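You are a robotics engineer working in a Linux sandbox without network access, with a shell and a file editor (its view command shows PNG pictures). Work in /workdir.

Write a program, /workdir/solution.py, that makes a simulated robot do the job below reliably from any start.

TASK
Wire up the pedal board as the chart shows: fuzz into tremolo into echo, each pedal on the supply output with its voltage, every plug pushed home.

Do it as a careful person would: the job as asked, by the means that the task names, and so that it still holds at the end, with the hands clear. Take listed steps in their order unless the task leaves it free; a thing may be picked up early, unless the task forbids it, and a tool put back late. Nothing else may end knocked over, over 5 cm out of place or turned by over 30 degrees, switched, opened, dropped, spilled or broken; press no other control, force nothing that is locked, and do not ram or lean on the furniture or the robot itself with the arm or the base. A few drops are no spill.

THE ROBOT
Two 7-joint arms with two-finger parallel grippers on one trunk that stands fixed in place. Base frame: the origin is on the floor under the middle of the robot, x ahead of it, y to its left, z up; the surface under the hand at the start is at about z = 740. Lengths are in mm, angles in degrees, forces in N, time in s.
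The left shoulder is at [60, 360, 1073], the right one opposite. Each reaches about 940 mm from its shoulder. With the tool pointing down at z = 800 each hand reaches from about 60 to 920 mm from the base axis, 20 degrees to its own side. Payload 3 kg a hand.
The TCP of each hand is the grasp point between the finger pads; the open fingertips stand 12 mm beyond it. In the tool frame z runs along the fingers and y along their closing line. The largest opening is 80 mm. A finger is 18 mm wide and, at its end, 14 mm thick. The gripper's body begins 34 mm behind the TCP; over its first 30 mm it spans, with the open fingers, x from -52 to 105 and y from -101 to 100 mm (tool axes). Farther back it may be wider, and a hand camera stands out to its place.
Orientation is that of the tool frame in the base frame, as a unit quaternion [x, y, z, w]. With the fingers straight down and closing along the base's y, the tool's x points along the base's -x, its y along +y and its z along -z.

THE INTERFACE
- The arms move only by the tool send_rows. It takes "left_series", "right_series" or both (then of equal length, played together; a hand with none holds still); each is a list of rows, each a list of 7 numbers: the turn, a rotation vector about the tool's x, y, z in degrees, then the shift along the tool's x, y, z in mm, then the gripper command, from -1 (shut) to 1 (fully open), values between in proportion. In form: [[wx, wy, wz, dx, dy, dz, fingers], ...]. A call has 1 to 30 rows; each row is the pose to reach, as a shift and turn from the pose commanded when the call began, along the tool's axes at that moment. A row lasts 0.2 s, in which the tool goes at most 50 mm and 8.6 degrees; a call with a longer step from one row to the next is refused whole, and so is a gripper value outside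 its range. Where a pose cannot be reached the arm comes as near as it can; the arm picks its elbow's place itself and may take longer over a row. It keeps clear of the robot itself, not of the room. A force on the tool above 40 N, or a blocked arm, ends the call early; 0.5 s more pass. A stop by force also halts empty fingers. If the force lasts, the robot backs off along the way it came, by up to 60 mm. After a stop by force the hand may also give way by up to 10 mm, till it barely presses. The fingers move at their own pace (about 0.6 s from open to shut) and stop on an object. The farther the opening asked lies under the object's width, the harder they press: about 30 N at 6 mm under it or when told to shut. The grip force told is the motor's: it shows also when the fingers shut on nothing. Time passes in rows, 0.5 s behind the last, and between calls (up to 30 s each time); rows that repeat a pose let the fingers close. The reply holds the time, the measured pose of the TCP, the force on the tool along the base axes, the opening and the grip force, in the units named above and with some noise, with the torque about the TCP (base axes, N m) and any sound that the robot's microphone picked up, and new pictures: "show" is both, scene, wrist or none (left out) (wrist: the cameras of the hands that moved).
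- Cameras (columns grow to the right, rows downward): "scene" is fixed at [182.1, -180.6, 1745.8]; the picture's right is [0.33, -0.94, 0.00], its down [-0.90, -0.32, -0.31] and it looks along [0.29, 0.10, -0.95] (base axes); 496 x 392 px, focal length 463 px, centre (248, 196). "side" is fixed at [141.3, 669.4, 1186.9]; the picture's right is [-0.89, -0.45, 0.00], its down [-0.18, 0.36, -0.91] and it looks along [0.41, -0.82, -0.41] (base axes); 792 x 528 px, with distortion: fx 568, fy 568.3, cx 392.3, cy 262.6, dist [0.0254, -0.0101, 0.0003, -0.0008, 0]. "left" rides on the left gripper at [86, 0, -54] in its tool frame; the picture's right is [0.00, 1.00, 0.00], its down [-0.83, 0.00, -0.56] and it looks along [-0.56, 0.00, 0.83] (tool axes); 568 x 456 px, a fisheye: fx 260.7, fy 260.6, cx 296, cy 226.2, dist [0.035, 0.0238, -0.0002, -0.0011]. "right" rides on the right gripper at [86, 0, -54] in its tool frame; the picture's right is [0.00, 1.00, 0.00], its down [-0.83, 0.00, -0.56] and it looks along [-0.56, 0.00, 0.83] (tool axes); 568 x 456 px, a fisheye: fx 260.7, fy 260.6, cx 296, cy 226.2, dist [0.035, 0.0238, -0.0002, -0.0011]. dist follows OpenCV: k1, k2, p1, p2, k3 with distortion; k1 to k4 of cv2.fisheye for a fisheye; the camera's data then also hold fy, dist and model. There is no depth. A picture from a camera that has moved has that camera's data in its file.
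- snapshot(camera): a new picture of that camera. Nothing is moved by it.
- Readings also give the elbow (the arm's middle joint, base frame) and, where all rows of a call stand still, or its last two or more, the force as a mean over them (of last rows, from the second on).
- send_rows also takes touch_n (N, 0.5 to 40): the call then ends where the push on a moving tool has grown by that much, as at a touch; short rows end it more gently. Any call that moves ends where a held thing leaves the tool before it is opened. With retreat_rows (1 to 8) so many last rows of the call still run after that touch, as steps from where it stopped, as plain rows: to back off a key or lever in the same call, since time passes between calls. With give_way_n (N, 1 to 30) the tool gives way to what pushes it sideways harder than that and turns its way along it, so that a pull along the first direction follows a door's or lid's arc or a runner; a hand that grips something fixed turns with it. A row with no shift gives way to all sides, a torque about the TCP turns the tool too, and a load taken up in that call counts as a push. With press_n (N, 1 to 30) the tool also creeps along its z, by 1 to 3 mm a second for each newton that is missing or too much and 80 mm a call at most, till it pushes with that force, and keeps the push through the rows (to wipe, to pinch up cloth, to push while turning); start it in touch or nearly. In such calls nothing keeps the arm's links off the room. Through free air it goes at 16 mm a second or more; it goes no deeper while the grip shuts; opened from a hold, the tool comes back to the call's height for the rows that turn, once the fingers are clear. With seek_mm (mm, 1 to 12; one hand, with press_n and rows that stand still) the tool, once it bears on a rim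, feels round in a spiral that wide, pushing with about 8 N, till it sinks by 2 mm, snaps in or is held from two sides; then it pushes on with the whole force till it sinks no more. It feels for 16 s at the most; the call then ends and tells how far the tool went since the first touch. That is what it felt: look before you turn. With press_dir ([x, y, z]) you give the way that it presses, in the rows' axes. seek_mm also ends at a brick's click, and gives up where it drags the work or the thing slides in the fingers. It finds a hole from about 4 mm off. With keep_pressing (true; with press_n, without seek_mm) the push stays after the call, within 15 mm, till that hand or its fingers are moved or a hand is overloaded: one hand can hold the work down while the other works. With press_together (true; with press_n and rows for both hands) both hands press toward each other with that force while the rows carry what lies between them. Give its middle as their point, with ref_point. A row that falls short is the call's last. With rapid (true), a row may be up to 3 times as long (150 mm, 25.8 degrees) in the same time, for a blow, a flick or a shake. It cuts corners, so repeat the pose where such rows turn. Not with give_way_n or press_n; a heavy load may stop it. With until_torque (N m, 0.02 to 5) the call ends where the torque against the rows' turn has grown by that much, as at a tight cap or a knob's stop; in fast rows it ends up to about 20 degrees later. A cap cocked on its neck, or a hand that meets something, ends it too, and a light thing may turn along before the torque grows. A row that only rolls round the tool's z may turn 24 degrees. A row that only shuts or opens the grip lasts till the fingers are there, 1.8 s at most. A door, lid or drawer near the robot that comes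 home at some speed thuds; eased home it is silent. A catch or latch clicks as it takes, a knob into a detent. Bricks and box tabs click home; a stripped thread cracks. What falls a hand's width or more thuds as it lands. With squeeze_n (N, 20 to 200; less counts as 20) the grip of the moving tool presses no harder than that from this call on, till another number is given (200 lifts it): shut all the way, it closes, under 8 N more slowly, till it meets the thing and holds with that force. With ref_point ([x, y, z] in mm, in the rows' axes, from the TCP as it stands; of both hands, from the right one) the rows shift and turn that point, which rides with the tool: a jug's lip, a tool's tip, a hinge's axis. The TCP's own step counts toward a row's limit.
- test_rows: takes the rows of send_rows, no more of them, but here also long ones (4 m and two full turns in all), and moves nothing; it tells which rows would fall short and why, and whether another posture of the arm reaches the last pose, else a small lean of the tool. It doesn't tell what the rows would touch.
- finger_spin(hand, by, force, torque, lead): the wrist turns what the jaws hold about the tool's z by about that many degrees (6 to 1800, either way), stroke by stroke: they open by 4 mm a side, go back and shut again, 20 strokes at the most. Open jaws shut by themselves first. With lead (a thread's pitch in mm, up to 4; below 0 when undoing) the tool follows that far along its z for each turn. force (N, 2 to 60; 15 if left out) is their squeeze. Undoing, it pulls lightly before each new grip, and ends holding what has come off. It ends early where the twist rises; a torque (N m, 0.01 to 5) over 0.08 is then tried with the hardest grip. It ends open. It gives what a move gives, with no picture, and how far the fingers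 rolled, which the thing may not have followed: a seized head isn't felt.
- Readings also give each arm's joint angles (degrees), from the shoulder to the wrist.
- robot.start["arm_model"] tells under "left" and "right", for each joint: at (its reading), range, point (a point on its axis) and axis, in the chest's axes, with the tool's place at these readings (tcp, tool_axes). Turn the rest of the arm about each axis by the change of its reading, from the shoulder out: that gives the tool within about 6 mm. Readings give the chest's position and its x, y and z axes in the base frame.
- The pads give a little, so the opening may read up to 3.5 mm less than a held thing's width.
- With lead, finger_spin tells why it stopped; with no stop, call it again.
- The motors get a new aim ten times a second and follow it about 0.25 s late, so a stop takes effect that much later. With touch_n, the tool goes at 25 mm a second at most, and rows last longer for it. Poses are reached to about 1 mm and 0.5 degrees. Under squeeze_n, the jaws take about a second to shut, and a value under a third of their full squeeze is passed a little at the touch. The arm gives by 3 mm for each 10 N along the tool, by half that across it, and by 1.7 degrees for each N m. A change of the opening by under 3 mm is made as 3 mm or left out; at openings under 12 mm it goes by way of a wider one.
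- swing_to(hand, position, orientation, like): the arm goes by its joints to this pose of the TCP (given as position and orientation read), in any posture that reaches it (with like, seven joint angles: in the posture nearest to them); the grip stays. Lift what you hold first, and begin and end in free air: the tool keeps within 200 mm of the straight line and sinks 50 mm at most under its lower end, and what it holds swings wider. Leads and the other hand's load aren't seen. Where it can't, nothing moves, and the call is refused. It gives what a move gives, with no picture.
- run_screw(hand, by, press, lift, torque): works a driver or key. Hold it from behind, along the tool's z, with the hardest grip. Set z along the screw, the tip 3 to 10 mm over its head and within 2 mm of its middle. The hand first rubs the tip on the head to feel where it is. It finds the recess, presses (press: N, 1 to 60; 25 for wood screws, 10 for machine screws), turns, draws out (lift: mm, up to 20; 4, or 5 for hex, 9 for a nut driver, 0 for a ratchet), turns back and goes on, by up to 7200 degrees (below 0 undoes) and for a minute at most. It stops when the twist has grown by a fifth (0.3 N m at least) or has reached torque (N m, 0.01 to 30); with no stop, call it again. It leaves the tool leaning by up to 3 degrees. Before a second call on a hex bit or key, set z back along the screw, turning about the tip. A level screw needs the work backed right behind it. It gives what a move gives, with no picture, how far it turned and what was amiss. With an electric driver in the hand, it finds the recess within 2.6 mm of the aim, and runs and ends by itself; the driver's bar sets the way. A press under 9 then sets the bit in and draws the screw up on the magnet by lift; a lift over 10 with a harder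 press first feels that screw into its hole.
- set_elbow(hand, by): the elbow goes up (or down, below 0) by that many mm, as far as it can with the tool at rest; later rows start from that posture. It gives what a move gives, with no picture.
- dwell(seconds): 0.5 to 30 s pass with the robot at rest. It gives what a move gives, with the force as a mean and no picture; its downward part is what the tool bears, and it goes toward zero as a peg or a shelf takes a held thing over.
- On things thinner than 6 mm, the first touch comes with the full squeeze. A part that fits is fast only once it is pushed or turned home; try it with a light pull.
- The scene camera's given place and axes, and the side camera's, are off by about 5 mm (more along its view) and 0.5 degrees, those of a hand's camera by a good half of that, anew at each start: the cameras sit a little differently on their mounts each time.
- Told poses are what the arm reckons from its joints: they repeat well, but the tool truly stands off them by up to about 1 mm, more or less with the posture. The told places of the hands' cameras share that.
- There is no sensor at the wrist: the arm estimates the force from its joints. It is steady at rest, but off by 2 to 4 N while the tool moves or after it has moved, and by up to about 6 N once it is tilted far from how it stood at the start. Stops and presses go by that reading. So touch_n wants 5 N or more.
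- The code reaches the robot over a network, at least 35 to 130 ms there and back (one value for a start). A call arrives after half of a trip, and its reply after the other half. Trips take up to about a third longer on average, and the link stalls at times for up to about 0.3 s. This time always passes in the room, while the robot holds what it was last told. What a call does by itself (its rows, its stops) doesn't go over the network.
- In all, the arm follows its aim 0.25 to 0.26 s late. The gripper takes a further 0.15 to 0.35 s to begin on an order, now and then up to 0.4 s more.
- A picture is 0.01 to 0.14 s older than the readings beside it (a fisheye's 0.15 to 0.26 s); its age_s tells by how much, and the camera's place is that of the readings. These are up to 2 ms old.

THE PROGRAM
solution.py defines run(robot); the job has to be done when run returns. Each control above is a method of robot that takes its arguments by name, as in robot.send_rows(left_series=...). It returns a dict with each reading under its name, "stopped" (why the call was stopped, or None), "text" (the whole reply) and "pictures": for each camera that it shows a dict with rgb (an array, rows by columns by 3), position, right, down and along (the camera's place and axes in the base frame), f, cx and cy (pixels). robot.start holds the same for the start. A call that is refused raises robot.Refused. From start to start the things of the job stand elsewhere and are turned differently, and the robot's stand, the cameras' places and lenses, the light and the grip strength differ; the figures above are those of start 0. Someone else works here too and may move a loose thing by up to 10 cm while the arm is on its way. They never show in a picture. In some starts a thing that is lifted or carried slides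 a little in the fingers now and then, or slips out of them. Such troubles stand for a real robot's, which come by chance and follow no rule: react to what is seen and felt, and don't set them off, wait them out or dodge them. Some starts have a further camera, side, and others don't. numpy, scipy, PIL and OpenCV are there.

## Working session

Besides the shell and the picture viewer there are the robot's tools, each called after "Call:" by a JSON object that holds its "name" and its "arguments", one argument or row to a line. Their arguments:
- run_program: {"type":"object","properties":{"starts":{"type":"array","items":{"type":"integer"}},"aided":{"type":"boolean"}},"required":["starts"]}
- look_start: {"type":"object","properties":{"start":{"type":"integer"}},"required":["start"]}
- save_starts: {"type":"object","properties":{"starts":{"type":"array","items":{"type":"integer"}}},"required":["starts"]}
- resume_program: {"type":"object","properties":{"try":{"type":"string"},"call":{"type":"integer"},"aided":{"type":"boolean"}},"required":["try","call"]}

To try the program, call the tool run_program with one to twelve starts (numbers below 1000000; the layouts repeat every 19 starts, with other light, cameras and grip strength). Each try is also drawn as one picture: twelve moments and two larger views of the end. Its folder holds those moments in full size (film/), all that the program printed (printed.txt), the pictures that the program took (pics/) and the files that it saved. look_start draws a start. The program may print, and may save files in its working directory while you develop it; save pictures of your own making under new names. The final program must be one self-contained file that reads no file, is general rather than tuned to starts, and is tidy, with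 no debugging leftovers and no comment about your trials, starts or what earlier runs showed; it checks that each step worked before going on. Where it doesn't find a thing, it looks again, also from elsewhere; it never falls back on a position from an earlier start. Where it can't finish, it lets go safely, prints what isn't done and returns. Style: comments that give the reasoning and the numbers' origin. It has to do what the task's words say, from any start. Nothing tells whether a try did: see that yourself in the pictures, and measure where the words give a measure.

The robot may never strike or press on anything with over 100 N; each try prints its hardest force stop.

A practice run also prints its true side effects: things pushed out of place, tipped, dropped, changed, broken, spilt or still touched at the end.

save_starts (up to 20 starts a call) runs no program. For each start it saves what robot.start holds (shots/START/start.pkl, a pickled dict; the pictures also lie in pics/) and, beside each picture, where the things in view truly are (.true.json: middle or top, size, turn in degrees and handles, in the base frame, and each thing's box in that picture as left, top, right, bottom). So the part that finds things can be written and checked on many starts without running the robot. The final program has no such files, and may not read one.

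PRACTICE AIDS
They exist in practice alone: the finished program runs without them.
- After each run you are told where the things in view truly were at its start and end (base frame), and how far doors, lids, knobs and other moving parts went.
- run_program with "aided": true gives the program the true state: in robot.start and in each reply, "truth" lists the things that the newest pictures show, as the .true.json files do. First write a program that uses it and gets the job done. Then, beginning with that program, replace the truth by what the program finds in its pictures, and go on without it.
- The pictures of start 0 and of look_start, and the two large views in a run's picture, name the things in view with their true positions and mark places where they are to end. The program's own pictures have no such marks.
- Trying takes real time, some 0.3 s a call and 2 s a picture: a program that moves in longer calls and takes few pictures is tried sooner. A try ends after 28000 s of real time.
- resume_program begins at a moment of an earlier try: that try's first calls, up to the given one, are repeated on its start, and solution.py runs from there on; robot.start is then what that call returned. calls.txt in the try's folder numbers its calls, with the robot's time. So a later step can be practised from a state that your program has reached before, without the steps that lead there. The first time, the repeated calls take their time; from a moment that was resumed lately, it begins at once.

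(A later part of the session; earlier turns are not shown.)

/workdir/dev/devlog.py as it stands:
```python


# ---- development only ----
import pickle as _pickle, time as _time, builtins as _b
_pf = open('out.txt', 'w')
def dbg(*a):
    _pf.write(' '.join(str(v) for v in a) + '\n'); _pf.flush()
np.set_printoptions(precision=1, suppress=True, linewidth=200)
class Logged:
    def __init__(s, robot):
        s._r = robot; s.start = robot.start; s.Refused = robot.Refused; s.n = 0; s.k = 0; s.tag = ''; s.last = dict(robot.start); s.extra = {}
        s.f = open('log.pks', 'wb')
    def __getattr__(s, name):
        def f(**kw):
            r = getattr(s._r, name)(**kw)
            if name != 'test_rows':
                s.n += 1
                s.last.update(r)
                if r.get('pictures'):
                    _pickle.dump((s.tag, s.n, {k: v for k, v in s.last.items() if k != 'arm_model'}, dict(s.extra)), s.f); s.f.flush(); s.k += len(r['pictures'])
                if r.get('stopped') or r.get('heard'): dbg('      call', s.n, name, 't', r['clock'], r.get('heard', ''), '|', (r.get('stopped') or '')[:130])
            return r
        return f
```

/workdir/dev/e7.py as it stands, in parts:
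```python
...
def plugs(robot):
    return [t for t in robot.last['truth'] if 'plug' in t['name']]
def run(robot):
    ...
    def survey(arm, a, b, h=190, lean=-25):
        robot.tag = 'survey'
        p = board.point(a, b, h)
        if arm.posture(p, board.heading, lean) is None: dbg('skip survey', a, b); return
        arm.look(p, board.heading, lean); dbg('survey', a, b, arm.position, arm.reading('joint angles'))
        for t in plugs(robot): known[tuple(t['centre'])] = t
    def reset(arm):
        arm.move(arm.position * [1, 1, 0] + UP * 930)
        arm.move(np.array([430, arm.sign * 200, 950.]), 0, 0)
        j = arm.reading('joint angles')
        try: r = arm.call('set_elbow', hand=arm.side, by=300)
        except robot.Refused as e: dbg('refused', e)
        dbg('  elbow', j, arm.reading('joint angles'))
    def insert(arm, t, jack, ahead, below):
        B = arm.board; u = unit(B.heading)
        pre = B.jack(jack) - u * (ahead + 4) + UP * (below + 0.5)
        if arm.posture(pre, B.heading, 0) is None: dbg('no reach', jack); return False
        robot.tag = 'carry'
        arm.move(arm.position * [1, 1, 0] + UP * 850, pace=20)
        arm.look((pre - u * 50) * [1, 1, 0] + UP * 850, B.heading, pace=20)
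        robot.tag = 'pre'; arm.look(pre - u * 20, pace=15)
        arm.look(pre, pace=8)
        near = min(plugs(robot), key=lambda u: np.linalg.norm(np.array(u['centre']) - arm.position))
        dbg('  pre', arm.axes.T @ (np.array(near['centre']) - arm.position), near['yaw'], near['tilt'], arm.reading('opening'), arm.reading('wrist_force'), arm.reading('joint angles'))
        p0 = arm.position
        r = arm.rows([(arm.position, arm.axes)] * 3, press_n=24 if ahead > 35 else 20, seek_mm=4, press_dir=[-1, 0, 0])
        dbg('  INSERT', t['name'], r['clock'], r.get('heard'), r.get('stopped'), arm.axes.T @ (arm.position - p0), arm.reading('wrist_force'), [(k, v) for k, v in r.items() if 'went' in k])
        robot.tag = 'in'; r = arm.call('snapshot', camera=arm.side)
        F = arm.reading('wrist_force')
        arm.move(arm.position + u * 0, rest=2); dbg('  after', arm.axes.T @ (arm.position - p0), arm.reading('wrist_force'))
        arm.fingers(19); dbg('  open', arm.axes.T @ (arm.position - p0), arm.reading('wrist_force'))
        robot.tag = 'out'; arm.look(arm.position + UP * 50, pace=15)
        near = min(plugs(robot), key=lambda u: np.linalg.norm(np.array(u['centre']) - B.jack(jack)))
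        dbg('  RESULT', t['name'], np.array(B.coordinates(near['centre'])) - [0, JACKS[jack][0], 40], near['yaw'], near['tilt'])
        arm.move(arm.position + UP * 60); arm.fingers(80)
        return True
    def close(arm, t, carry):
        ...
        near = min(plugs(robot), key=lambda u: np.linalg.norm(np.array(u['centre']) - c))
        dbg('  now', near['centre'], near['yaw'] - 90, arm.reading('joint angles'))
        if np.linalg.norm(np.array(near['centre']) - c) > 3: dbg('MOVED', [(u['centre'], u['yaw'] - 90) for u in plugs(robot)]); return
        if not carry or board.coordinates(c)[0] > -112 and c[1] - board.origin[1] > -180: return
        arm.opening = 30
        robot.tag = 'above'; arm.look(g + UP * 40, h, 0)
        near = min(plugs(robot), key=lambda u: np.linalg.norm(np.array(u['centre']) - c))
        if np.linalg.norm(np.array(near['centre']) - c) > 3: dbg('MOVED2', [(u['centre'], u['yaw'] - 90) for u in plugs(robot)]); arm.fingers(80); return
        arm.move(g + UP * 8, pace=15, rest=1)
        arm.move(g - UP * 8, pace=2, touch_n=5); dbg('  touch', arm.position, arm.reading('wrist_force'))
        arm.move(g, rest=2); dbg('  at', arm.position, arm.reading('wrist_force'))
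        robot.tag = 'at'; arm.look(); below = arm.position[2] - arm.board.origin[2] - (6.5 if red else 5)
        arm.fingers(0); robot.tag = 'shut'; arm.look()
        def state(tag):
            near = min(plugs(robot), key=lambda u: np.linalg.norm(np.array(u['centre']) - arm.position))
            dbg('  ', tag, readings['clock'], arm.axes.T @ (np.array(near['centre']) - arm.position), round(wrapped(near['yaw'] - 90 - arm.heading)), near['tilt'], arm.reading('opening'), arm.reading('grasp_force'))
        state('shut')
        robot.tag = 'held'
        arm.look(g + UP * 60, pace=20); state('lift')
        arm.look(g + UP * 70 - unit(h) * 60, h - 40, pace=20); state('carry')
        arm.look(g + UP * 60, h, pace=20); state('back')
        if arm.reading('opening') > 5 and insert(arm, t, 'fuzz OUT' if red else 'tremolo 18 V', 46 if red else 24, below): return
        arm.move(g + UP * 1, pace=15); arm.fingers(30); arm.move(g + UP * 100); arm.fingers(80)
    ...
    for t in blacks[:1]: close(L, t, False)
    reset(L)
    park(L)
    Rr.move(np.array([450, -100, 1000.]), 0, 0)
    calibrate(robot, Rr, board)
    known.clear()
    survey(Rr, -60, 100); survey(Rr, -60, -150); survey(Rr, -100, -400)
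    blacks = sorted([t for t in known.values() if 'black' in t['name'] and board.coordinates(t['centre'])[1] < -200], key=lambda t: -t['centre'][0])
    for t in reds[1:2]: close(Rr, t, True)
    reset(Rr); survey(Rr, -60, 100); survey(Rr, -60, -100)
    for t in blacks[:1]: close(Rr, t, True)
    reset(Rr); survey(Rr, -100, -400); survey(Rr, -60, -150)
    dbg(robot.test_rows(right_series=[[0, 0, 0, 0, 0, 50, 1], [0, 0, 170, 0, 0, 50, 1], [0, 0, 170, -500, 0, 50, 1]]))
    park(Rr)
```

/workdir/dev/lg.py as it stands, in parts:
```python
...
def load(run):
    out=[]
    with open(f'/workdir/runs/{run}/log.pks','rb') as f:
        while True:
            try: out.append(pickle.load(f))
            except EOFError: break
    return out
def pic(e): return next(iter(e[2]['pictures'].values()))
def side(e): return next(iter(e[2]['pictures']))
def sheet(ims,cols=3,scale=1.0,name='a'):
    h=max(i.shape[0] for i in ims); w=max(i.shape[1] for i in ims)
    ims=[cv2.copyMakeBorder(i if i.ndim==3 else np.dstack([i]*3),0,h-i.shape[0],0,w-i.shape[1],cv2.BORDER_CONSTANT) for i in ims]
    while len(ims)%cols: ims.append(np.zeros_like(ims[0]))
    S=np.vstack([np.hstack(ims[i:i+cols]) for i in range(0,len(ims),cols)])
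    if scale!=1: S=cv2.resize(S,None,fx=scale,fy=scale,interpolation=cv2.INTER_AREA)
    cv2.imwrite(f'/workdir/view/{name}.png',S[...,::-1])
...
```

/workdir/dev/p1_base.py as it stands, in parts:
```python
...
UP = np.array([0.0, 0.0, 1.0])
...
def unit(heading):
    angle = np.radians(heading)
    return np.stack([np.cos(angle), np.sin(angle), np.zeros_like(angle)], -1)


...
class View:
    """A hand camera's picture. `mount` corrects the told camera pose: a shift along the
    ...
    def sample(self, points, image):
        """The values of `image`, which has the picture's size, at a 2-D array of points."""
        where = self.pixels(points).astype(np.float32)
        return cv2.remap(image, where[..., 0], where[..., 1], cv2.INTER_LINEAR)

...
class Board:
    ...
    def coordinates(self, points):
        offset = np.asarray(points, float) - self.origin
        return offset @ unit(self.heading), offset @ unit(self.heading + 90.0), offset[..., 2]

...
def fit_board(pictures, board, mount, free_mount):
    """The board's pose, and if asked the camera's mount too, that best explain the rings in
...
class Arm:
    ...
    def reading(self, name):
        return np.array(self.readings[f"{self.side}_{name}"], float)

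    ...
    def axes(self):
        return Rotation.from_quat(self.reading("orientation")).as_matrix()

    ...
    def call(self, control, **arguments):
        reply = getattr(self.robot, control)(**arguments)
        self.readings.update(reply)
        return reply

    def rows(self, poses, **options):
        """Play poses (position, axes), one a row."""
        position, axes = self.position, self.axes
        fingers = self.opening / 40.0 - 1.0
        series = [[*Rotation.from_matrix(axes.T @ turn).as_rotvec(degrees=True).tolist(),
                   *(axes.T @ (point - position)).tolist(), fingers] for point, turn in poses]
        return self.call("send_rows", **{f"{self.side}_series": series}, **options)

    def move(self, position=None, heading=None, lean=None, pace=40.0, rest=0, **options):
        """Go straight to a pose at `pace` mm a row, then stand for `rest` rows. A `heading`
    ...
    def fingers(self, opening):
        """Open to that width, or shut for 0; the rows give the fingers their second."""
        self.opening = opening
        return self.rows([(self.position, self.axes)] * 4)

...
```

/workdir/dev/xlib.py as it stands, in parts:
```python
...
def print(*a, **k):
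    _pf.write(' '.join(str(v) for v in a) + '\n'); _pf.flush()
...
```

```bash
cd /workdir && python3 - <<'E'
s=open('dev/e7.py').read()
a=s.index("        r = arm.rows([(arm.position, arm.axes)] * 3, press_n=24"); b=s.index("        arm.fingers(19)")
s=s[:a]+"""        r = arm.rows([(arm.position, arm.axes)] * 3, press_n=9, seek_mm=4, press_dir=[-1, 0, 0])
        dbg('  SEEK', t['name'], r['clock'], r.get('heard'), (r.get('stopped') or '')[30:80], arm.axes.T @ (arm.position - p0), arm.reading('wrist_force'), [v for k, v in r.items() if 'went' in k])
        step = 2.0 if ahead > 35 else 1.2
        for k in range(26):
            if r.get('heard'): break
            r = arm.call('send_rows', right_series=[[0, 0, 0, -step, 0, 0, -1]] * 4)
            dbg('  STEP', k, (arm.axes.T @ (arm.position - p0)), arm.axes.T @ arm.reading('wrist_force'), r.get('heard', ''))
            if r['stopped'] or (arm.position - p0) @ u > (50 if ahead > 35 else 22): break
        robot.tag = 'in'; r = arm.call('snapshot', camera=arm.side)
        near = min(plugs(robot), key=lambda u: np.linalg.norm(np.array(u['centre']) - arm.position))
        dbg('  inhand', arm.axes.T @ (np.array(near['centre']) - arm.position), [(np.array(B.coordinates(t['centre'])), t['yaw']) for t in robot.last['truth'] if t['name'] == 'pedal board'])
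        arm.call('send_rows', right_series=[[0, 0, 0, 2.5, 0, 0, -1]] * 4)
"""+s[b:]
s=s.replace("'fuzz OUT' if red else 'tremolo 18 V'","'tremolo OUT' if red else 'tremolo 18 V'")
s=s.replace("""    for t in reds[1:2]: close(Rr, t, True)
    reset(Rr); survey(Rr, -60, 100); survey(Rr, -60, -100)
    for t in blacks[:1]: close(Rr, t, True)
    reset(Rr); survey(Rr, -100, -400); survey(Rr, -60, -150)
""","""    for t in reds[1:2]: close(Rr, t, True)
    reset(Rr); survey(Rr, -60, 100); survey(Rr, -60, -100)
    Rr.board = fit_board([robot.last['pictures']['right']], Rr.board, Rr.mount, False)[0]; dbg(Rr.board)
    for t in blacks[:1]: close(Rr, t, True)
    reset(Rr); survey(Rr, -100, -400); survey(Rr, -60, -150)
""")
s=s.replace("    dbg(robot.test_rows(","    #dbg(robot.test_rows(")
s=s.replace("arm.move(g + UP * 8, pace=15, rest=1)","arm.move(g + UP * 8, pace=15, rest=2)")
open('dev/e8.py','w').write(s)
E
grep -B6 -A3 "limit at 40" runs/009_start2/out.txt runs/009_start3/out.txt | cut -c1-200
cat dev/p1_base.py dev/devlog.py dev/e8.py > solution.py && python3 -c "import ast;ast.parse(open('solution.py').read())"
```

```text
runs/009_start2/out.txt-  RESULT red patch plug [-3.9  0.3  0.8] 98.0 90
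runs/009_start2/out.txt-  elbow [ 15.2 -13.9   8.5 154.    3.1  39.8  21. ] [ 15.2 -13.8   8.4 153.8   3.1  39.9  20.9]
runs/009_start2/out.txt-survey -60 100 [602.   -5.5 929.3] [21.6 41.5 12.  77.   2.4 85.3 23.7]
runs/009_start2/out.txt-survey -60 -100 [ 629.5 -204.2  929. ] [ 9.  31.   6.6 93.4 -0.4 80.3  7.5]
runs/009_start2/out.txt-plug black power plug [ 592. -526.  745.] 188.0 [ -17.9   35.     0.5  123.    -0.8   22.  -204.7]
runs/009_start2/out.txt-  now [592.0, -526.0, 745.0] -172.0 [ -36.3   26.6   18.   124.9  -15.8   30.8 -194.1]
runs/009_start2/out.txt:      call 66 send_rows t 139.8  | stopped in row 7 (right hand): the force on the tool passed its limit at 40 N (the readings are from after the stop); the commande
runs/009_start2/out.txt-  touch [ 591.8 -526.2  752.4] [-0.2  1.  -1.1]
runs/009_start2/out.txt-  at [ 591.7 -526.1  752.5] [-0.2  1.  -1. ]
runs/009_start2/out.txt-   shut 145.5 [ 0.2 -0.1  7.4] 0 90 8.6 39.0
--
runs/009_start3/out.txt-survey -60 -100 [564.1 -61.9 929.2] [ 6.  29.9 24.  99.1  1.8 74.2 33.1]
runs/009_start3/out.txt-plug black power plug [ 555. -419.  745.] 173.00000000000003 [  -6.8   29.6    0.   134.9    0.    15.6 -179.8]
runs/009_start3/out.txt-  now [555.0, -419.0, 745.0] -7.0 [ -36.4   21.2   26.9  136.6  -22.4   26.1 -163.8]
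runs/009_start3/out.txt-      call 69 send_rows t 152.4  | stopped in row 7 (right hand): the force on the tool changed by as much as was asked; the commanded pose now lies on the row's lin
runs/009_start3/out.txt-  touch [ 554.5 -419.6  752. ] [-1.   1.  -2.4]
runs/009_start3/out.txt-  at [ 555.4 -418.4  752. ] [-0.6  1.  -2.8]
runs/009_start3/out.txt:      call 72 send_rows t 157.2  | stopped in row 4 (right hand): the force on the tool passed its limit at 40 N (the readings are from after the stop); the commande
runs/009_start3/out.txt-   shut 158.6 [-0.5 -0.3  5.4] 180 90 8.8 38.0
runs/009_start3/out.txt-   lift 160.6 [-1.   0.2  4.9] 179 90 8.8 37.9
runs/009_start3/out.txt-   carry 163.9 [-1.4 -0.4  4.6] 180 90 8.7 38.7
```

Call:
{"name": "run_program", "arguments": {
  "starts": [8,9,11,12,25],
  "aided": true
}}

```text
start 8: the program ran to its end; ended at 224 s after 107 calls; force stops 0; side effects: none; picture: runs/010_start8/film.png
truly, at the start (base frame, mm): red patch lead middle [423.0, -94.0, 746.0]; red patch plug middle [400.0, 43.0, 746.0], turned -180.0 degrees; red patch plug middle [440.0, 43.0, 746.0], turned 178.0 degrees; red patch lead middle [346.0, -83.0, 744.0]; red patch plug middle [318.0, 53.0, 746.0], turned -178.0 degrees; red patch plug middle [359.0, 55.0, 747.0], turned 179.0 degrees; black power lead middle [606.0, -478.0, 742.0]; black power plug middle [475.0, -525.0, 745.0], turned -82.0 degrees; black power plug middle [469.0, -486.0, 745.0], turned -82.0 degrees; black power lead middle [491.0, -403.0, 742.0]; black power plug middle [372.0, -452.0, 745.0], turned -79.0 degrees; black power plug middle [364.0, -413.0, 745.0], turned -79.0 degrees; black power lead middle [488.0, -192.0, 742.0]; black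 power plug middle [452.0, -57.0, 745.0], turned -177.0 degrees; black power plug middle [492.0, -55.0, 745.0], turned -177.0 degrees; pedal board middle [612.0, -79.0, 780.0], turned -89.0 degrees
truly, at the end (base frame, mm): red patch lead middle [423.0, -94.0, 746.0]; red patch plug middle [400.0, 43.0, 746.0], turned -180.0 degrees; red patch plug middle [440.0, 43.0, 746.0], turned 178.0 degrees; red patch lead middle [362.0, -209.0, 753.0]; red patch plug middle [321.0, -10.0, 747.0], turned 179.0 degrees; red patch plug middle [548.0, -271.0, 780.0], turned 91.0 degrees; black power lead middle [437.0, -339.0, 763.0]; black power plug middle [537.0, -241.0, 780.0], turned 88.0 degrees; black power plug middle [455.0, -471.0, 745.0], turned -19.0 degrees; black power lead middle [491.0, -400.0, 742.0]; black power plug middle [372.0, -452.0, 745.0], turned -79.0 degrees; black power plug middle [364.0, -413.0, 745.0], turned -79.0 degrees; black power lead middle [488.0, -192.0, 742.0]; black power plug middle [452.0, -57.0, 745.0], turned -177.0 degrees; black power plug middle [492.0, -55.0, 745.0], turned -177.0 degrees

start 9: the program ran to its end; ended at 218 s after 101 calls; force stops 0; side effects: none; picture: runs/010_start9/film.png
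truly, at the start (base frame, mm): red patch lead middle [523.0, -135.0, 747.0]; red patch plug middle [520.0, 1.0, 747.0], turned 168.0 degrees; red patch plug middle [560.0, 0.0, 746.0], turned 170.0 degrees; red patch lead middle [513.0, -18.0, 743.0]; red patch plug middle [467.0, 113.0, 746.0], turned -169.0 degrees; red patch plug middle [506.0, 121.0, 746.0], turned -169.0 degrees; black power lead middle [664.0, -536.0, 742.0]; black power plug middle [530.0, -572.0, 745.0], turned -87.0 degrees; black power plug middle [528.0, -532.0, 745.0], turned -87.0 degrees; black power lead middle [630.0, -431.0, 743.0]; black power plug middle [512.0, -484.0, 745.0], turned -76.0 degrees; black power plug middle [502.0, -445.0, 745.0], turned -77.0 degrees; black power lead middle [541.0, -228.0, 743.0]; black power plug middle [521.0, -90.0, 746.0], turned -169.0 degrees; black power plug middle [560.0, -92.0, 745.0], turned 178.0 degrees; pedal board middle [708.0, -160.0, 780.0], turned -86.0 degrees
truly, at the end (base frame, mm): red patch lead middle [490.0, -231.0, 748.0]; red patch plug middle [529.0, -201.0, 748.0], turned 91.0 degrees; red patch plug middle [550.0, -77.0, 746.0], turned 171.0 degrees; red patch lead middle [522.0, -202.0, 753.0]; red patch plug middle [443.0, 15.0, 747.0], turned -1.0 degrees; red patch plug middle [652.0, -355.0, 780.0], turned 95.0 degrees; black power lead middle [593.0, -457.0, 749.0]; black power plug middle [639.0, -325.0, 780.0], turned 92.0 degrees; black power plug middle [519.0, -524.0, 745.0], turned -52.0 degrees; black power lead middle [630.0, -431.0, 743.0]; black power plug middle [512.0, -484.0, 745.0], turned -76.0 degrees; black power plug middle [502.0, -445.0, 745.0], turned -77.0 degrees; black power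 lead middle [533.0, -253.0, 742.0]; black power plug middle [530.0, -152.0, 746.0], turned -167.0 degrees; black power plug middle [561.0, -93.0, 745.0], turned 178.0 degrees

start 11: the program ran to its end; ended at 227 s after 108 calls; force stops 0; side effects: none; picture: runs/010_start11/film.png
truly, at the start (base frame, mm): red patch lead middle [359.0, -213.0, 744.0]; red patch plug middle [354.0, -75.0, 746.0], turned 172.0 degrees; red patch plug middle [395.0, -80.0, 747.0], turned 169.0 degrees; red patch lead middle [289.0, -81.0, 733.0]; red patch plug middle [313.0, 50.0, 746.0], turned -14.0 degrees; red patch plug middle [351.0, 41.0, 746.0], turned -14.0 degrees; black power lead middle [557.0, -468.0, 742.0]; black power plug middle [444.0, -547.0, 745.0], turned -63.0 degrees; black power plug middle [426.0, -511.0, 745.0], turned -63.0 degrees; black power lead middle [576.0, -427.0, 743.0]; black power plug middle [447.0, -439.0, 745.0], turned -95.0 degrees; black power plug middle [451.0, -399.0, 745.0], turned -95.0 degrees; black power lead middle [533.0, -120.0, 742.0]; black power plug middle [467.0, 1.0, 745.0], turned -160.0 degrees; black power plug middle [505.0, 15.0, 745.0], turned -160.0 degrees; pedal board middle [636.0, -70.0, 780.0], turned -88.0 degrees
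truly, at the end (base frame, mm): red patch lead middle [420.0, -244.0, 753.0]; red patch plug middle [574.0, -263.0, 780.0], turned 92.0 degrees; red patch plug middle [394.0, -94.0, 747.0], turned 180.0 degrees; red patch lead middle [289.0, -81.0, 733.0]; red patch plug middle [313.0, 50.0, 746.0], turned -14.0 degrees; red patch plug middle [351.0, 41.0, 746.0], turned -14.0 degrees; black power lead middle [557.0, -468.0, 742.0]; black power plug middle [444.0, -547.0, 745.0], turned -63.0 degrees; black power plug middle [426.0, -511.0, 745.0], turned -64.0 degrees; black power lead middle [553.0, -344.0, 754.0]; black power plug middle [441.0, -444.0, 745.0], turned -81.0 degrees; black power plug middle [563.0, -232.0, 780.0], turned 95.0 degrees; black power lead middle [533.0, -120.0, 742.0]; black power plug middle [467.0, 1.0, 745.0], turned -160.0 degrees; black power plug middle [505.0, 15.0, 745.0], turned -160.0 degrees

start 12: the program ran to its end; ended at 228 s after 113 calls; force stops 1, the hardest at 40 N; side effects: none; picture: runs/010_start12/film.png
truly, at the start (base frame, mm): red patch lead middle [384.0, -222.0, 745.0]; red patch plug middle [362.0, -86.0, 746.0], turned -180.0 degrees; red patch plug middle [409.0, -83.0, 746.0], turned 174.0 degrees; red patch lead middle [318.0, -31.0, 744.0]; red patch plug middle [324.0, 108.0, 746.0], turned 168.0 degrees; red patch plug middle [364.0, 99.0, 747.0], turned 165.0 degrees; black power lead middle [433.0, -540.0, 742.0]; black power plug middle [300.0, -580.0, 745.0], turned -83.0 degrees; black power plug middle [295.0, -540.0, 745.0], turned -83.0 degrees; black power lead middle [412.0, -442.0, 742.0]; black power plug middle [298.0, -502.0, 745.0], turned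 -73.0 degrees; black power plug middle [286.0, -464.0, 745.0], turned -73.0 degrees; black power lead middle [418.0, -120.0, 743.0]; black power plug middle [424.0, 19.0, 745.0], turned 168.0 degrees; black power plug middle [463.0, 10.0, 745.0], turned 167.0 degrees; pedal board middle [577.0, -78.0, 780.0], turned -85.0 degrees
truly, at the end (base frame, mm): red patch lead middle [389.0, -290.0, 752.0]; red patch plug middle [532.0, -274.0, 780.0], turned 95.0 degrees; red patch plug middle [394.0, -153.0, 747.0], turned 169.0 degrees; red patch lead middle [323.0, -31.0, 744.0]; red patch plug middle [324.0, 108.0, 746.0], turned 168.0 degrees; red patch plug middle [365.0, 100.0, 747.0], turned 167.0 degrees; black power lead middle [441.0, -397.0, 753.0]; black power plug middle [518.0, -245.0, 780.0], turned 97.0 degrees; black power plug middle [293.0, -526.0, 745.0], turned 110.0 degrees; black power lead middle [412.0, -442.0, 742.0]; black power plug middle [298.0, -502.0, 745.0], turned -73.0 degrees; black power plug middle [286.0, -464.0, 745.0], turned -73.0 degrees; black power lead middle [418.0, -120.0, 743.0]; black power plug middle [423.0, 19.0, 745.0], turned 168.0 degrees; black power plug middle [462.0, 10.0, 745.0], turned 167.0 degrees

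start 25: the program ran to its end; ended at 235 s after 110 calls; force stops 0; side effects: none; picture: runs/010_start25/film.png
truly, at the start (base frame, mm): red patch lead middle [402.0, 67.0, 746.0]; red patch plug middle [451.0, 196.0, 746.0], turned 148.0 degrees; red patch plug middle [485.0, 176.0, 746.0], turned 148.0 degrees; red patch lead middle [437.0, 21.0, 747.0]; red patch plug middle [337.0, 116.0, 746.0], turned -145.0 degrees; red patch plug middle [368.0, 141.0, 746.0], turned -146.0 degrees; black power lead middle [509.0, -373.0, 743.0]; black power plug middle [411.0, -471.0, 745.0], turned -54.0 degrees; black power plug middle [388.0, -439.0, 745.0], turned -54.0 degrees; black power lead middle [569.0, -332.0, 744.0]; black power plug middle [449.0, -378.0, 745.0], turned -76.0 degrees; black power plug middle [441.0, -339.0, 745.0], turned -79.0 degrees; black power lead middle [506.0, -134.0, 742.0]; black power plug middle [464.0, -3.0, 745.0], turned -168.0 degrees; black power plug middle [503.0, 5.0, 745.0], turned -168.0 degrees; pedal board middle [615.0, -5.0, 780.0], turned -92.0 degrees
truly, at the end (base frame, mm): red patch lead middle [461.0, -5.0, 746.0]; red patch plug middle [444.0, 152.0, 747.0], turned 176.0 degrees; red patch plug middle [505.0, 107.0, 747.0], turned 179.0 degrees; red patch lead middle [466.0, -82.0, 753.0]; red patch plug middle [324.0, 61.0, 747.0], turned 36.0 degrees; red patch plug middle [540.0, -194.0, 780.0], turned 88.0 degrees; black power lead middle [478.0, -341.0, 743.0]; black power plug middle [412.0, -471.0, 745.0], turned -44.0 degrees; black power plug middle [391.0, -437.0, 745.0], turned -37.0 degrees; black power lead middle [496.0, -260.0, 751.0]; black power plug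 middle [531.0, -162.0, 781.0], turned 100.0 degrees; black power plug middle [418.0, -343.0, 745.0], turned -40.0 degrees; black power lead middle [511.0, -131.0, 742.0]; black power plug middle [463.0, 1.0, 745.0], turned -159.0 degrees; black power plug middle [504.0, 5.0, 745.0], turned -167.0 degrees
```

```bash
cd /workdir && for i in 8 9 11 12 25; do echo == $i; grep -E "SEEK|STEP|RESULT|  pre|inhand|MOVED|limit" runs/010_start$i/out.txt | grep -v "changed by as much" | cut -c1-170 | python3 -c "
import sys,re
buf=[]
for l in sys.stdin:
    if 'STEP' in l:
        v=re.findall(r'-?\d+\.?\d*',l); buf.append('%s:%s(%s,%s)%s'%(v[1][1:],v[4],v[5],v[6],' SNAP' if 'snap' in l else ''))
    else:
        if buf: print('   ',' '.join(buf)); buf=[]
        print(l.rstrip())
"; done
```

```text
== 8
  pre [-10.9   0.2   6.6] 91.0 91 11.7 [-2.  -1.1  0.7] [ -1.5  19.6  10.3 145.9 -12.7  14.4  19.1]
  SEEK red patch plug 120.8 None  it sank and bears again, or is held from two side [-24.6  -0.7   1.5] [-4.8 -1.6  0.5] [[7.2, 0.0, 0.2]]
    24.6:9.8(-1.6,-2.2) 25.1:14.1(-1.5,-3.7) 26.3:17.2(-1.7,-4.6) 30.2:9.7(-1.4,-3.2) 32.3:9.3(-1.1,-2.8) 34.:9.3(-1.2,-2.7) 36.1:9.2(-1.4,-2.5) SNAP
  inhand [-10.9   0.4   7. ] [(array([64.3, -5.5, 40.4]), -89.0)]
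  RESULT red patch plug [-3.4 -0.2  0.4] 91.0 90
  pre [-0.1  0.4  7.7] 87.0 91 8.4 [-1.7 -0.8  0.8] [ -2.8  22.7  14.5 140.  -17.8  18.6  26.4]
  SEEK black power plug 197.9 None  it sank and bears again, or is held from two side [-10.   -0.2   0.6] [-2.4 -0.1  2.3] [[2.9, -0.1, 0.1]]
    10.1:6.3(-0.4,-2.7) 10.1:9.(-0.3,-3.4) 10.4:11.4(-0.4,-3.9) 13.6:6.6(0.,-1.4) SNAP
  inhand [-0.5 -0.2  8.2] [(array([64.3, -5.5, 40.4]), -89.0)]
  RESULT black power plug [-13.8  -1.    0.4] 88.0 91
== 9
  pre [-11.2   1.5   7. ] 93.0 90 11.7 [ 0.6 -0.9 -1.1] [ 27.   31.9 -24.3 125.7  28.2  27.4 -22.6]
  SEEK red patch plug 116.5 None  it sank and bears again, or is held from two side [-23.9  -0.4  -0.4] [-1.3 -0.5 -0.8] [[6.9, 0.3, 0.4]]
    23.9:5.6(-0.4,-0.4) 24.3:12.8(-0.5,-2.7) 25.:16.1(-0.4,-3.5) 28.9:9.5(0.1,-1.5) 31.4:9.5(0.2,-1.7) 33.:9.5(0.4,-1.9) 35.4:9.3(0.5,-1.9) SNAP
  inhand [-10.8   0.7   7.8] [(array([63.1, -4.5, 39.6]), -86.0)]
  RESULT red patch plug [-4.4  0.2 -0.4] 95.0 89
  pre [-0.2  0.9  9.4] 90.0 91 8.5 [ 0.4  0.1 -0.8] [  6.5  31.1  -2.9 122.1   3.3  27.1  -2.4]
  SEEK black power plug 195.8 snap  it sank and bears again, or is held from two side [-13.   -0.4  -1. ] [-0.3 -1.   0.4] [[8.0, 0.4, 0.3]]
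  inhand [-0.4  1.5  9.2] [(array([62.9, -4.4, 39.6]), -86.0)]
  RESULT black power plug [-16.    0.1  -0.4] 92.0 90
== 11
  pre [-12.7  -0.1   7. ] 92.0 90 11.6 [ 1.3  0.3 -0.7] [ -3.3  22.6  12.5 139.8 -15.2  18.7  20.8]
  SEEK red patch plug 121.4 None  it sank and bears again, or is held from two side [-22.6  -0.6   0.5] [-3.5  0.3  1.1] [[7.3, 0.3, 0.1]]
    22.6:6.6(0.5,-2.3) 23.2:12.7(0.2,-4.2) 23.9:15.2(-0.3,-4.9) 27.5:9.3(0.3,-3.3) 28.9:11.1(-0.5,-3.6) 32.2:9.6(1.,-2.5) 33.5:10.3(1.6,-2.3) SNAP
  inhand [-12.3  -0.4   7. ] [(array([63.1, -6. , 40.6]), -88.0)]
  RESULT red patch plug [-5.   0.1  0.6] 92.0 89
  pre [0.3 0.5 8.3] 90.0 90 8.4 [-1.2  1.2  0.6] [ 15.4  24.5  -0.7 135.1   0.5  20.3  12.6]
  SEEK black power plug 199.1 None  it sank and bears again, or is held from two side [-10.3   0.1  -0.6] [-1.7  0.7  0.1] [[2.5, 0.1, 0.6]]
    10.3:5.2(0.8,-0.7) 10.3:9.2(0.6,-2.) 10.8:11.8(0.2,-2.7) 11.1:12.7(0.1,-3.) 14.8:6.7(0.8,-2.2) SNAP
  inhand [0.9 0.1 8.5] [(array([63.4, -5.7, 40.6]), -88.0)]
  RESULT black power plug [-14.6  -0.4   0.6] 95.0 89
== 12
      call 41 send_rows t 88.2  | stopped in row 4 (right hand): the force on the tool passed its limit at 40 N (the readings are from after the stop); the commande
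  pre [-11.3   0.3   9.9] 93.0 93 11.5 [-1.8  1.2  2.3] [-104.8  -32.9  126.3  144.2   62.8   29.3  -38.5]
  SEEK red patch plug 111.4 None  it sank and bears again, or is held from two side [-17.6  -0.5   2.1] [-1.2  1.5  0.3] [[11.9, 1.1, -0.5]]
    17.7:7.6(0.9,-2.8) 19.5:7.5(1.2,-2.5) 20.4:10.6(2.3,-3.2) 21.6:14.1(2.3,-4.7) 21.7:19.8(2.3,-6.) 23.7:20.(2.2,-6.7) 25.8:19.6(1.7,-6.1) 27.7:19.9(1.4,-6.9) 29.9:18.4(0.5,-6.) 31.:20.6(-0.3,-6.6) 34.9:15.9(0.2,-5.4) 36.5:16.7(-0.2,-5.5) 38.2:16.6(-0.,-5.7) 40.7:16.2(0.4,-5.9) 42.5:15.(1.,-5.5) SNAP
  inhand [-8.1 -0.1  8.4] [(array([66.8, -5.6, 40.1]), -84.0)]
  RESULT red patch plug [ 0.4 -1.2  0.1] 95.0 91
  pre [ 0.1 -0.4  9.3] 109.0 86 8.4 [0.  1.  2.6] [-82.7 -72.2 105.8 137.1  88.7  66.3 -42.6]
  SEEK black power plug 201.1 None  it sank and bears again, or is held from two side [-13.7  -1.8   0.3] [-1.7  2.1  2.7] [[3.9, -0.2, -0.9]]
    13.7:7.3(1.4,-3.7) 14.1:10.4(3.,-4.1) 16.8:6.5(2.1,-2.3) 17.4:6.5(2.5,-2.5) SNAP
  inhand [ 0.5 -0.3  8.9] [(array([66.8, -5.6, 40.1]), -84.0)]
  RESULT black power plug [-10.8  -2.    0.1] 97.0 90
== 25
  pre [-12.1   0.3   7.9] 88.0 90 11.9 [-2.9 -1.5  1.3] [  2.5  21.8  15.5 142.1 -18.8  17.9  37.2]
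  SEEK red patch plug 125.1 None  it sank and bears again, or is held from two side [-21.9   0.3  -0.1] [-1.7 -0.2  3.7] [[6.7, -0.3, 0.2]]
    21.9:6.6(-0.1,-4.8) 22.3:13.(-2.,-5.9) 23.1:17.(-2.8,-5.9) 27.7:10.9(-2.5,-0.9) 28.9:11.1(-0.4,-1.9) 31.8:11.(-2.9,-1.6) 32.6:11.9(-1.,-1.9) SNAP
  inhand [-12.6   0.2   7.6] [(array([63.5, -4.5, 39.6]), -92.0)]
  RESULT red patch plug [-4.8  0.5 -0.4] 88.0 90
  pre [-0.2 -0.4  9.6] 100.0 88 8.7 [-0.9 -1.9  1.1] [ 17.3  23.5   5.3 136.5  -5.8  20.3  30.1]
  SEEK black power plug 205.0 None  it sank and bears again, or is held from two side [-10.6  -0.2  -0.9] [1.7 0.1 0.5] [[3.7, -0.4, 0.9]]
    10.7:2.3(0.2,-1.5) 10.7:5.3(0.2,-2.1) 10.7:8.(0.3,-2.9) 10.8:11.8(-1.2,-4.5) 10.8:14.4(-1.2,-5.3) 14.9:7.2(-1.3,-2.8) SNAP
  inhand [0.5 0.2 9.8] [(array([63.4, -4.6, 39.6]), -92.0)]
  RESULT black power plug [-14.1   0.1   0.6] 100.0 87
```

```bash
cd /workdir && cat > /tmp/t.py <<'E'
import sys; sys.path.insert(0,'dev')
from lg import *
from p1_base import *
np.set_printoptions(precision=2,suppress=True)
# mean plug appearance in plug coordinates from close views
acc={'red':[], 'black':[]}
import os
for run in sorted(os.listdir('runs')):
    if not os.path.exists(f'runs/{run}/log.pks'): continue
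    L=load(run)
    for e in L:
        if e[0] not in('close','survey'): continue
        sd=side(e); v=View(pic(e),e[3][sd][2])
        for t in e[2]['truth']:
            if 'plug' not in t['name'] or t['centre'][2]>748: continue
            c=np.array(t['centre']); d=c-v.position
            if np.hypot(*d[:2])>0.55*abs(d[2]) : continue
            h=t['yaw']-90
            s,tt=np.meshgrid(np.arange(-50,50,.25),np.arange(-20,20,.25))
            P=c+s[...,None]*unit(h)+tt[...,None]*unit(h+90)
            im=v.sample(P,v.rgb).astype(float); im/=np.median(im.reshape(-1,3),0)
            if im[76:84,20:50,1].mean()>im[76:84,350:380,1].mean(): im=im[::-1,::-1]
            acc[t['name'].split()[0]].append(im)
out=[]
for k in acc:
    A=np.array(acc[k]); m=np.median(A,0); print(k,len(A)); 
    for s in range(-44,40,4): print(s,m[80,int((s+50)*4)], (m[:,int((s+50)*4),1]<0.6).sum()/4,end=' | ')
    print()
    out+= [(np.clip(x*[200,170,130],0,255)).astype(np.uint8) for x in (m,A[3],A[len(A)//3],A[len(A)//2],A[-9],A[-1])]
sheet(out,3)
E
python3 /tmp/t.py
```

```text
red 147
-44 [0.93 0.4  0.41] 4.5 | -40 [0.92 0.39 0.41] 4.5 | -36 [0.93 0.39 0.4 ] 4.75 | -32 [0.96 0.37 0.39] 6.25 | -28 [0.98 0.36 0.4 ] 7.5 | -24 [0.99 0.36 0.4 ] 10.5 | -20 [1.05 0.46 0.55] 13.0 | -16 [1.07 0.5  0.59] 13.25 | -12 [1.07 0.51 0.62] 13.5 | -8 [1.08 0.51 0.61] 13.5 | -4 [1.08 0.52 0.62] 13.5 | 0 [1.07 0.51 0.62] 13.25 | 4 [1.   0.64 0.78] 8.75 | 8 [0.92 0.98 1.28] 0.0 | 12 [0.82 0.93 1.17] 0.0 | 16 [0.77 0.86 1.09] 0.0 | 20 [0.72 0.8  1.  ] 0.0 | 24 [0.66 0.73 0.89] 0.0 | 28 [0.63 0.69 0.82] 0.0 | 32 [0.62 0.66 0.75] 0.0 | 36 [0.98 1.01 1.  ] 0.0 | 
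black 201
-44 [0.46 0.43 0.42] 3.25 | -40 [0.44 0.42 0.43] 3.25 | -36 [0.46 0.43 0.43] 3.0 | -32 [0.43 0.41 0.4 ] 3.0 | -28 [0.43 0.41 0.42] 3.25 | -24 [0.35 0.35 0.37] 4.25 | -20 [0.25 0.27 0.32] 6.25 | -16 [0.25 0.28 0.35] 7.5 | -12 [0.27 0.3  0.38] 9.25 | -8 [0.34 0.37 0.48] 9.75 | -4 [0.37 0.41 0.52] 9.75 | 0 [0.4  0.45 0.58] 10.0 | 4 [0.41 0.46 0.6 ] 9.75 | 8 [0.43 0.48 0.62] 10.0 | 12 [0.44 0.49 0.63] 9.75 | 16 [0.84 0.93 1.15] 0.0 | 20 [0.83 0.91 1.12] 0.0 | 24 [0.91 0.93 0.99] 0.0 | 28 [1.02 1.03 1.03] 0.0 | 32 [1.04 1.06 1.06] 0.0 | 36 [1.06 1.07 1.08] 0.0 | 
```

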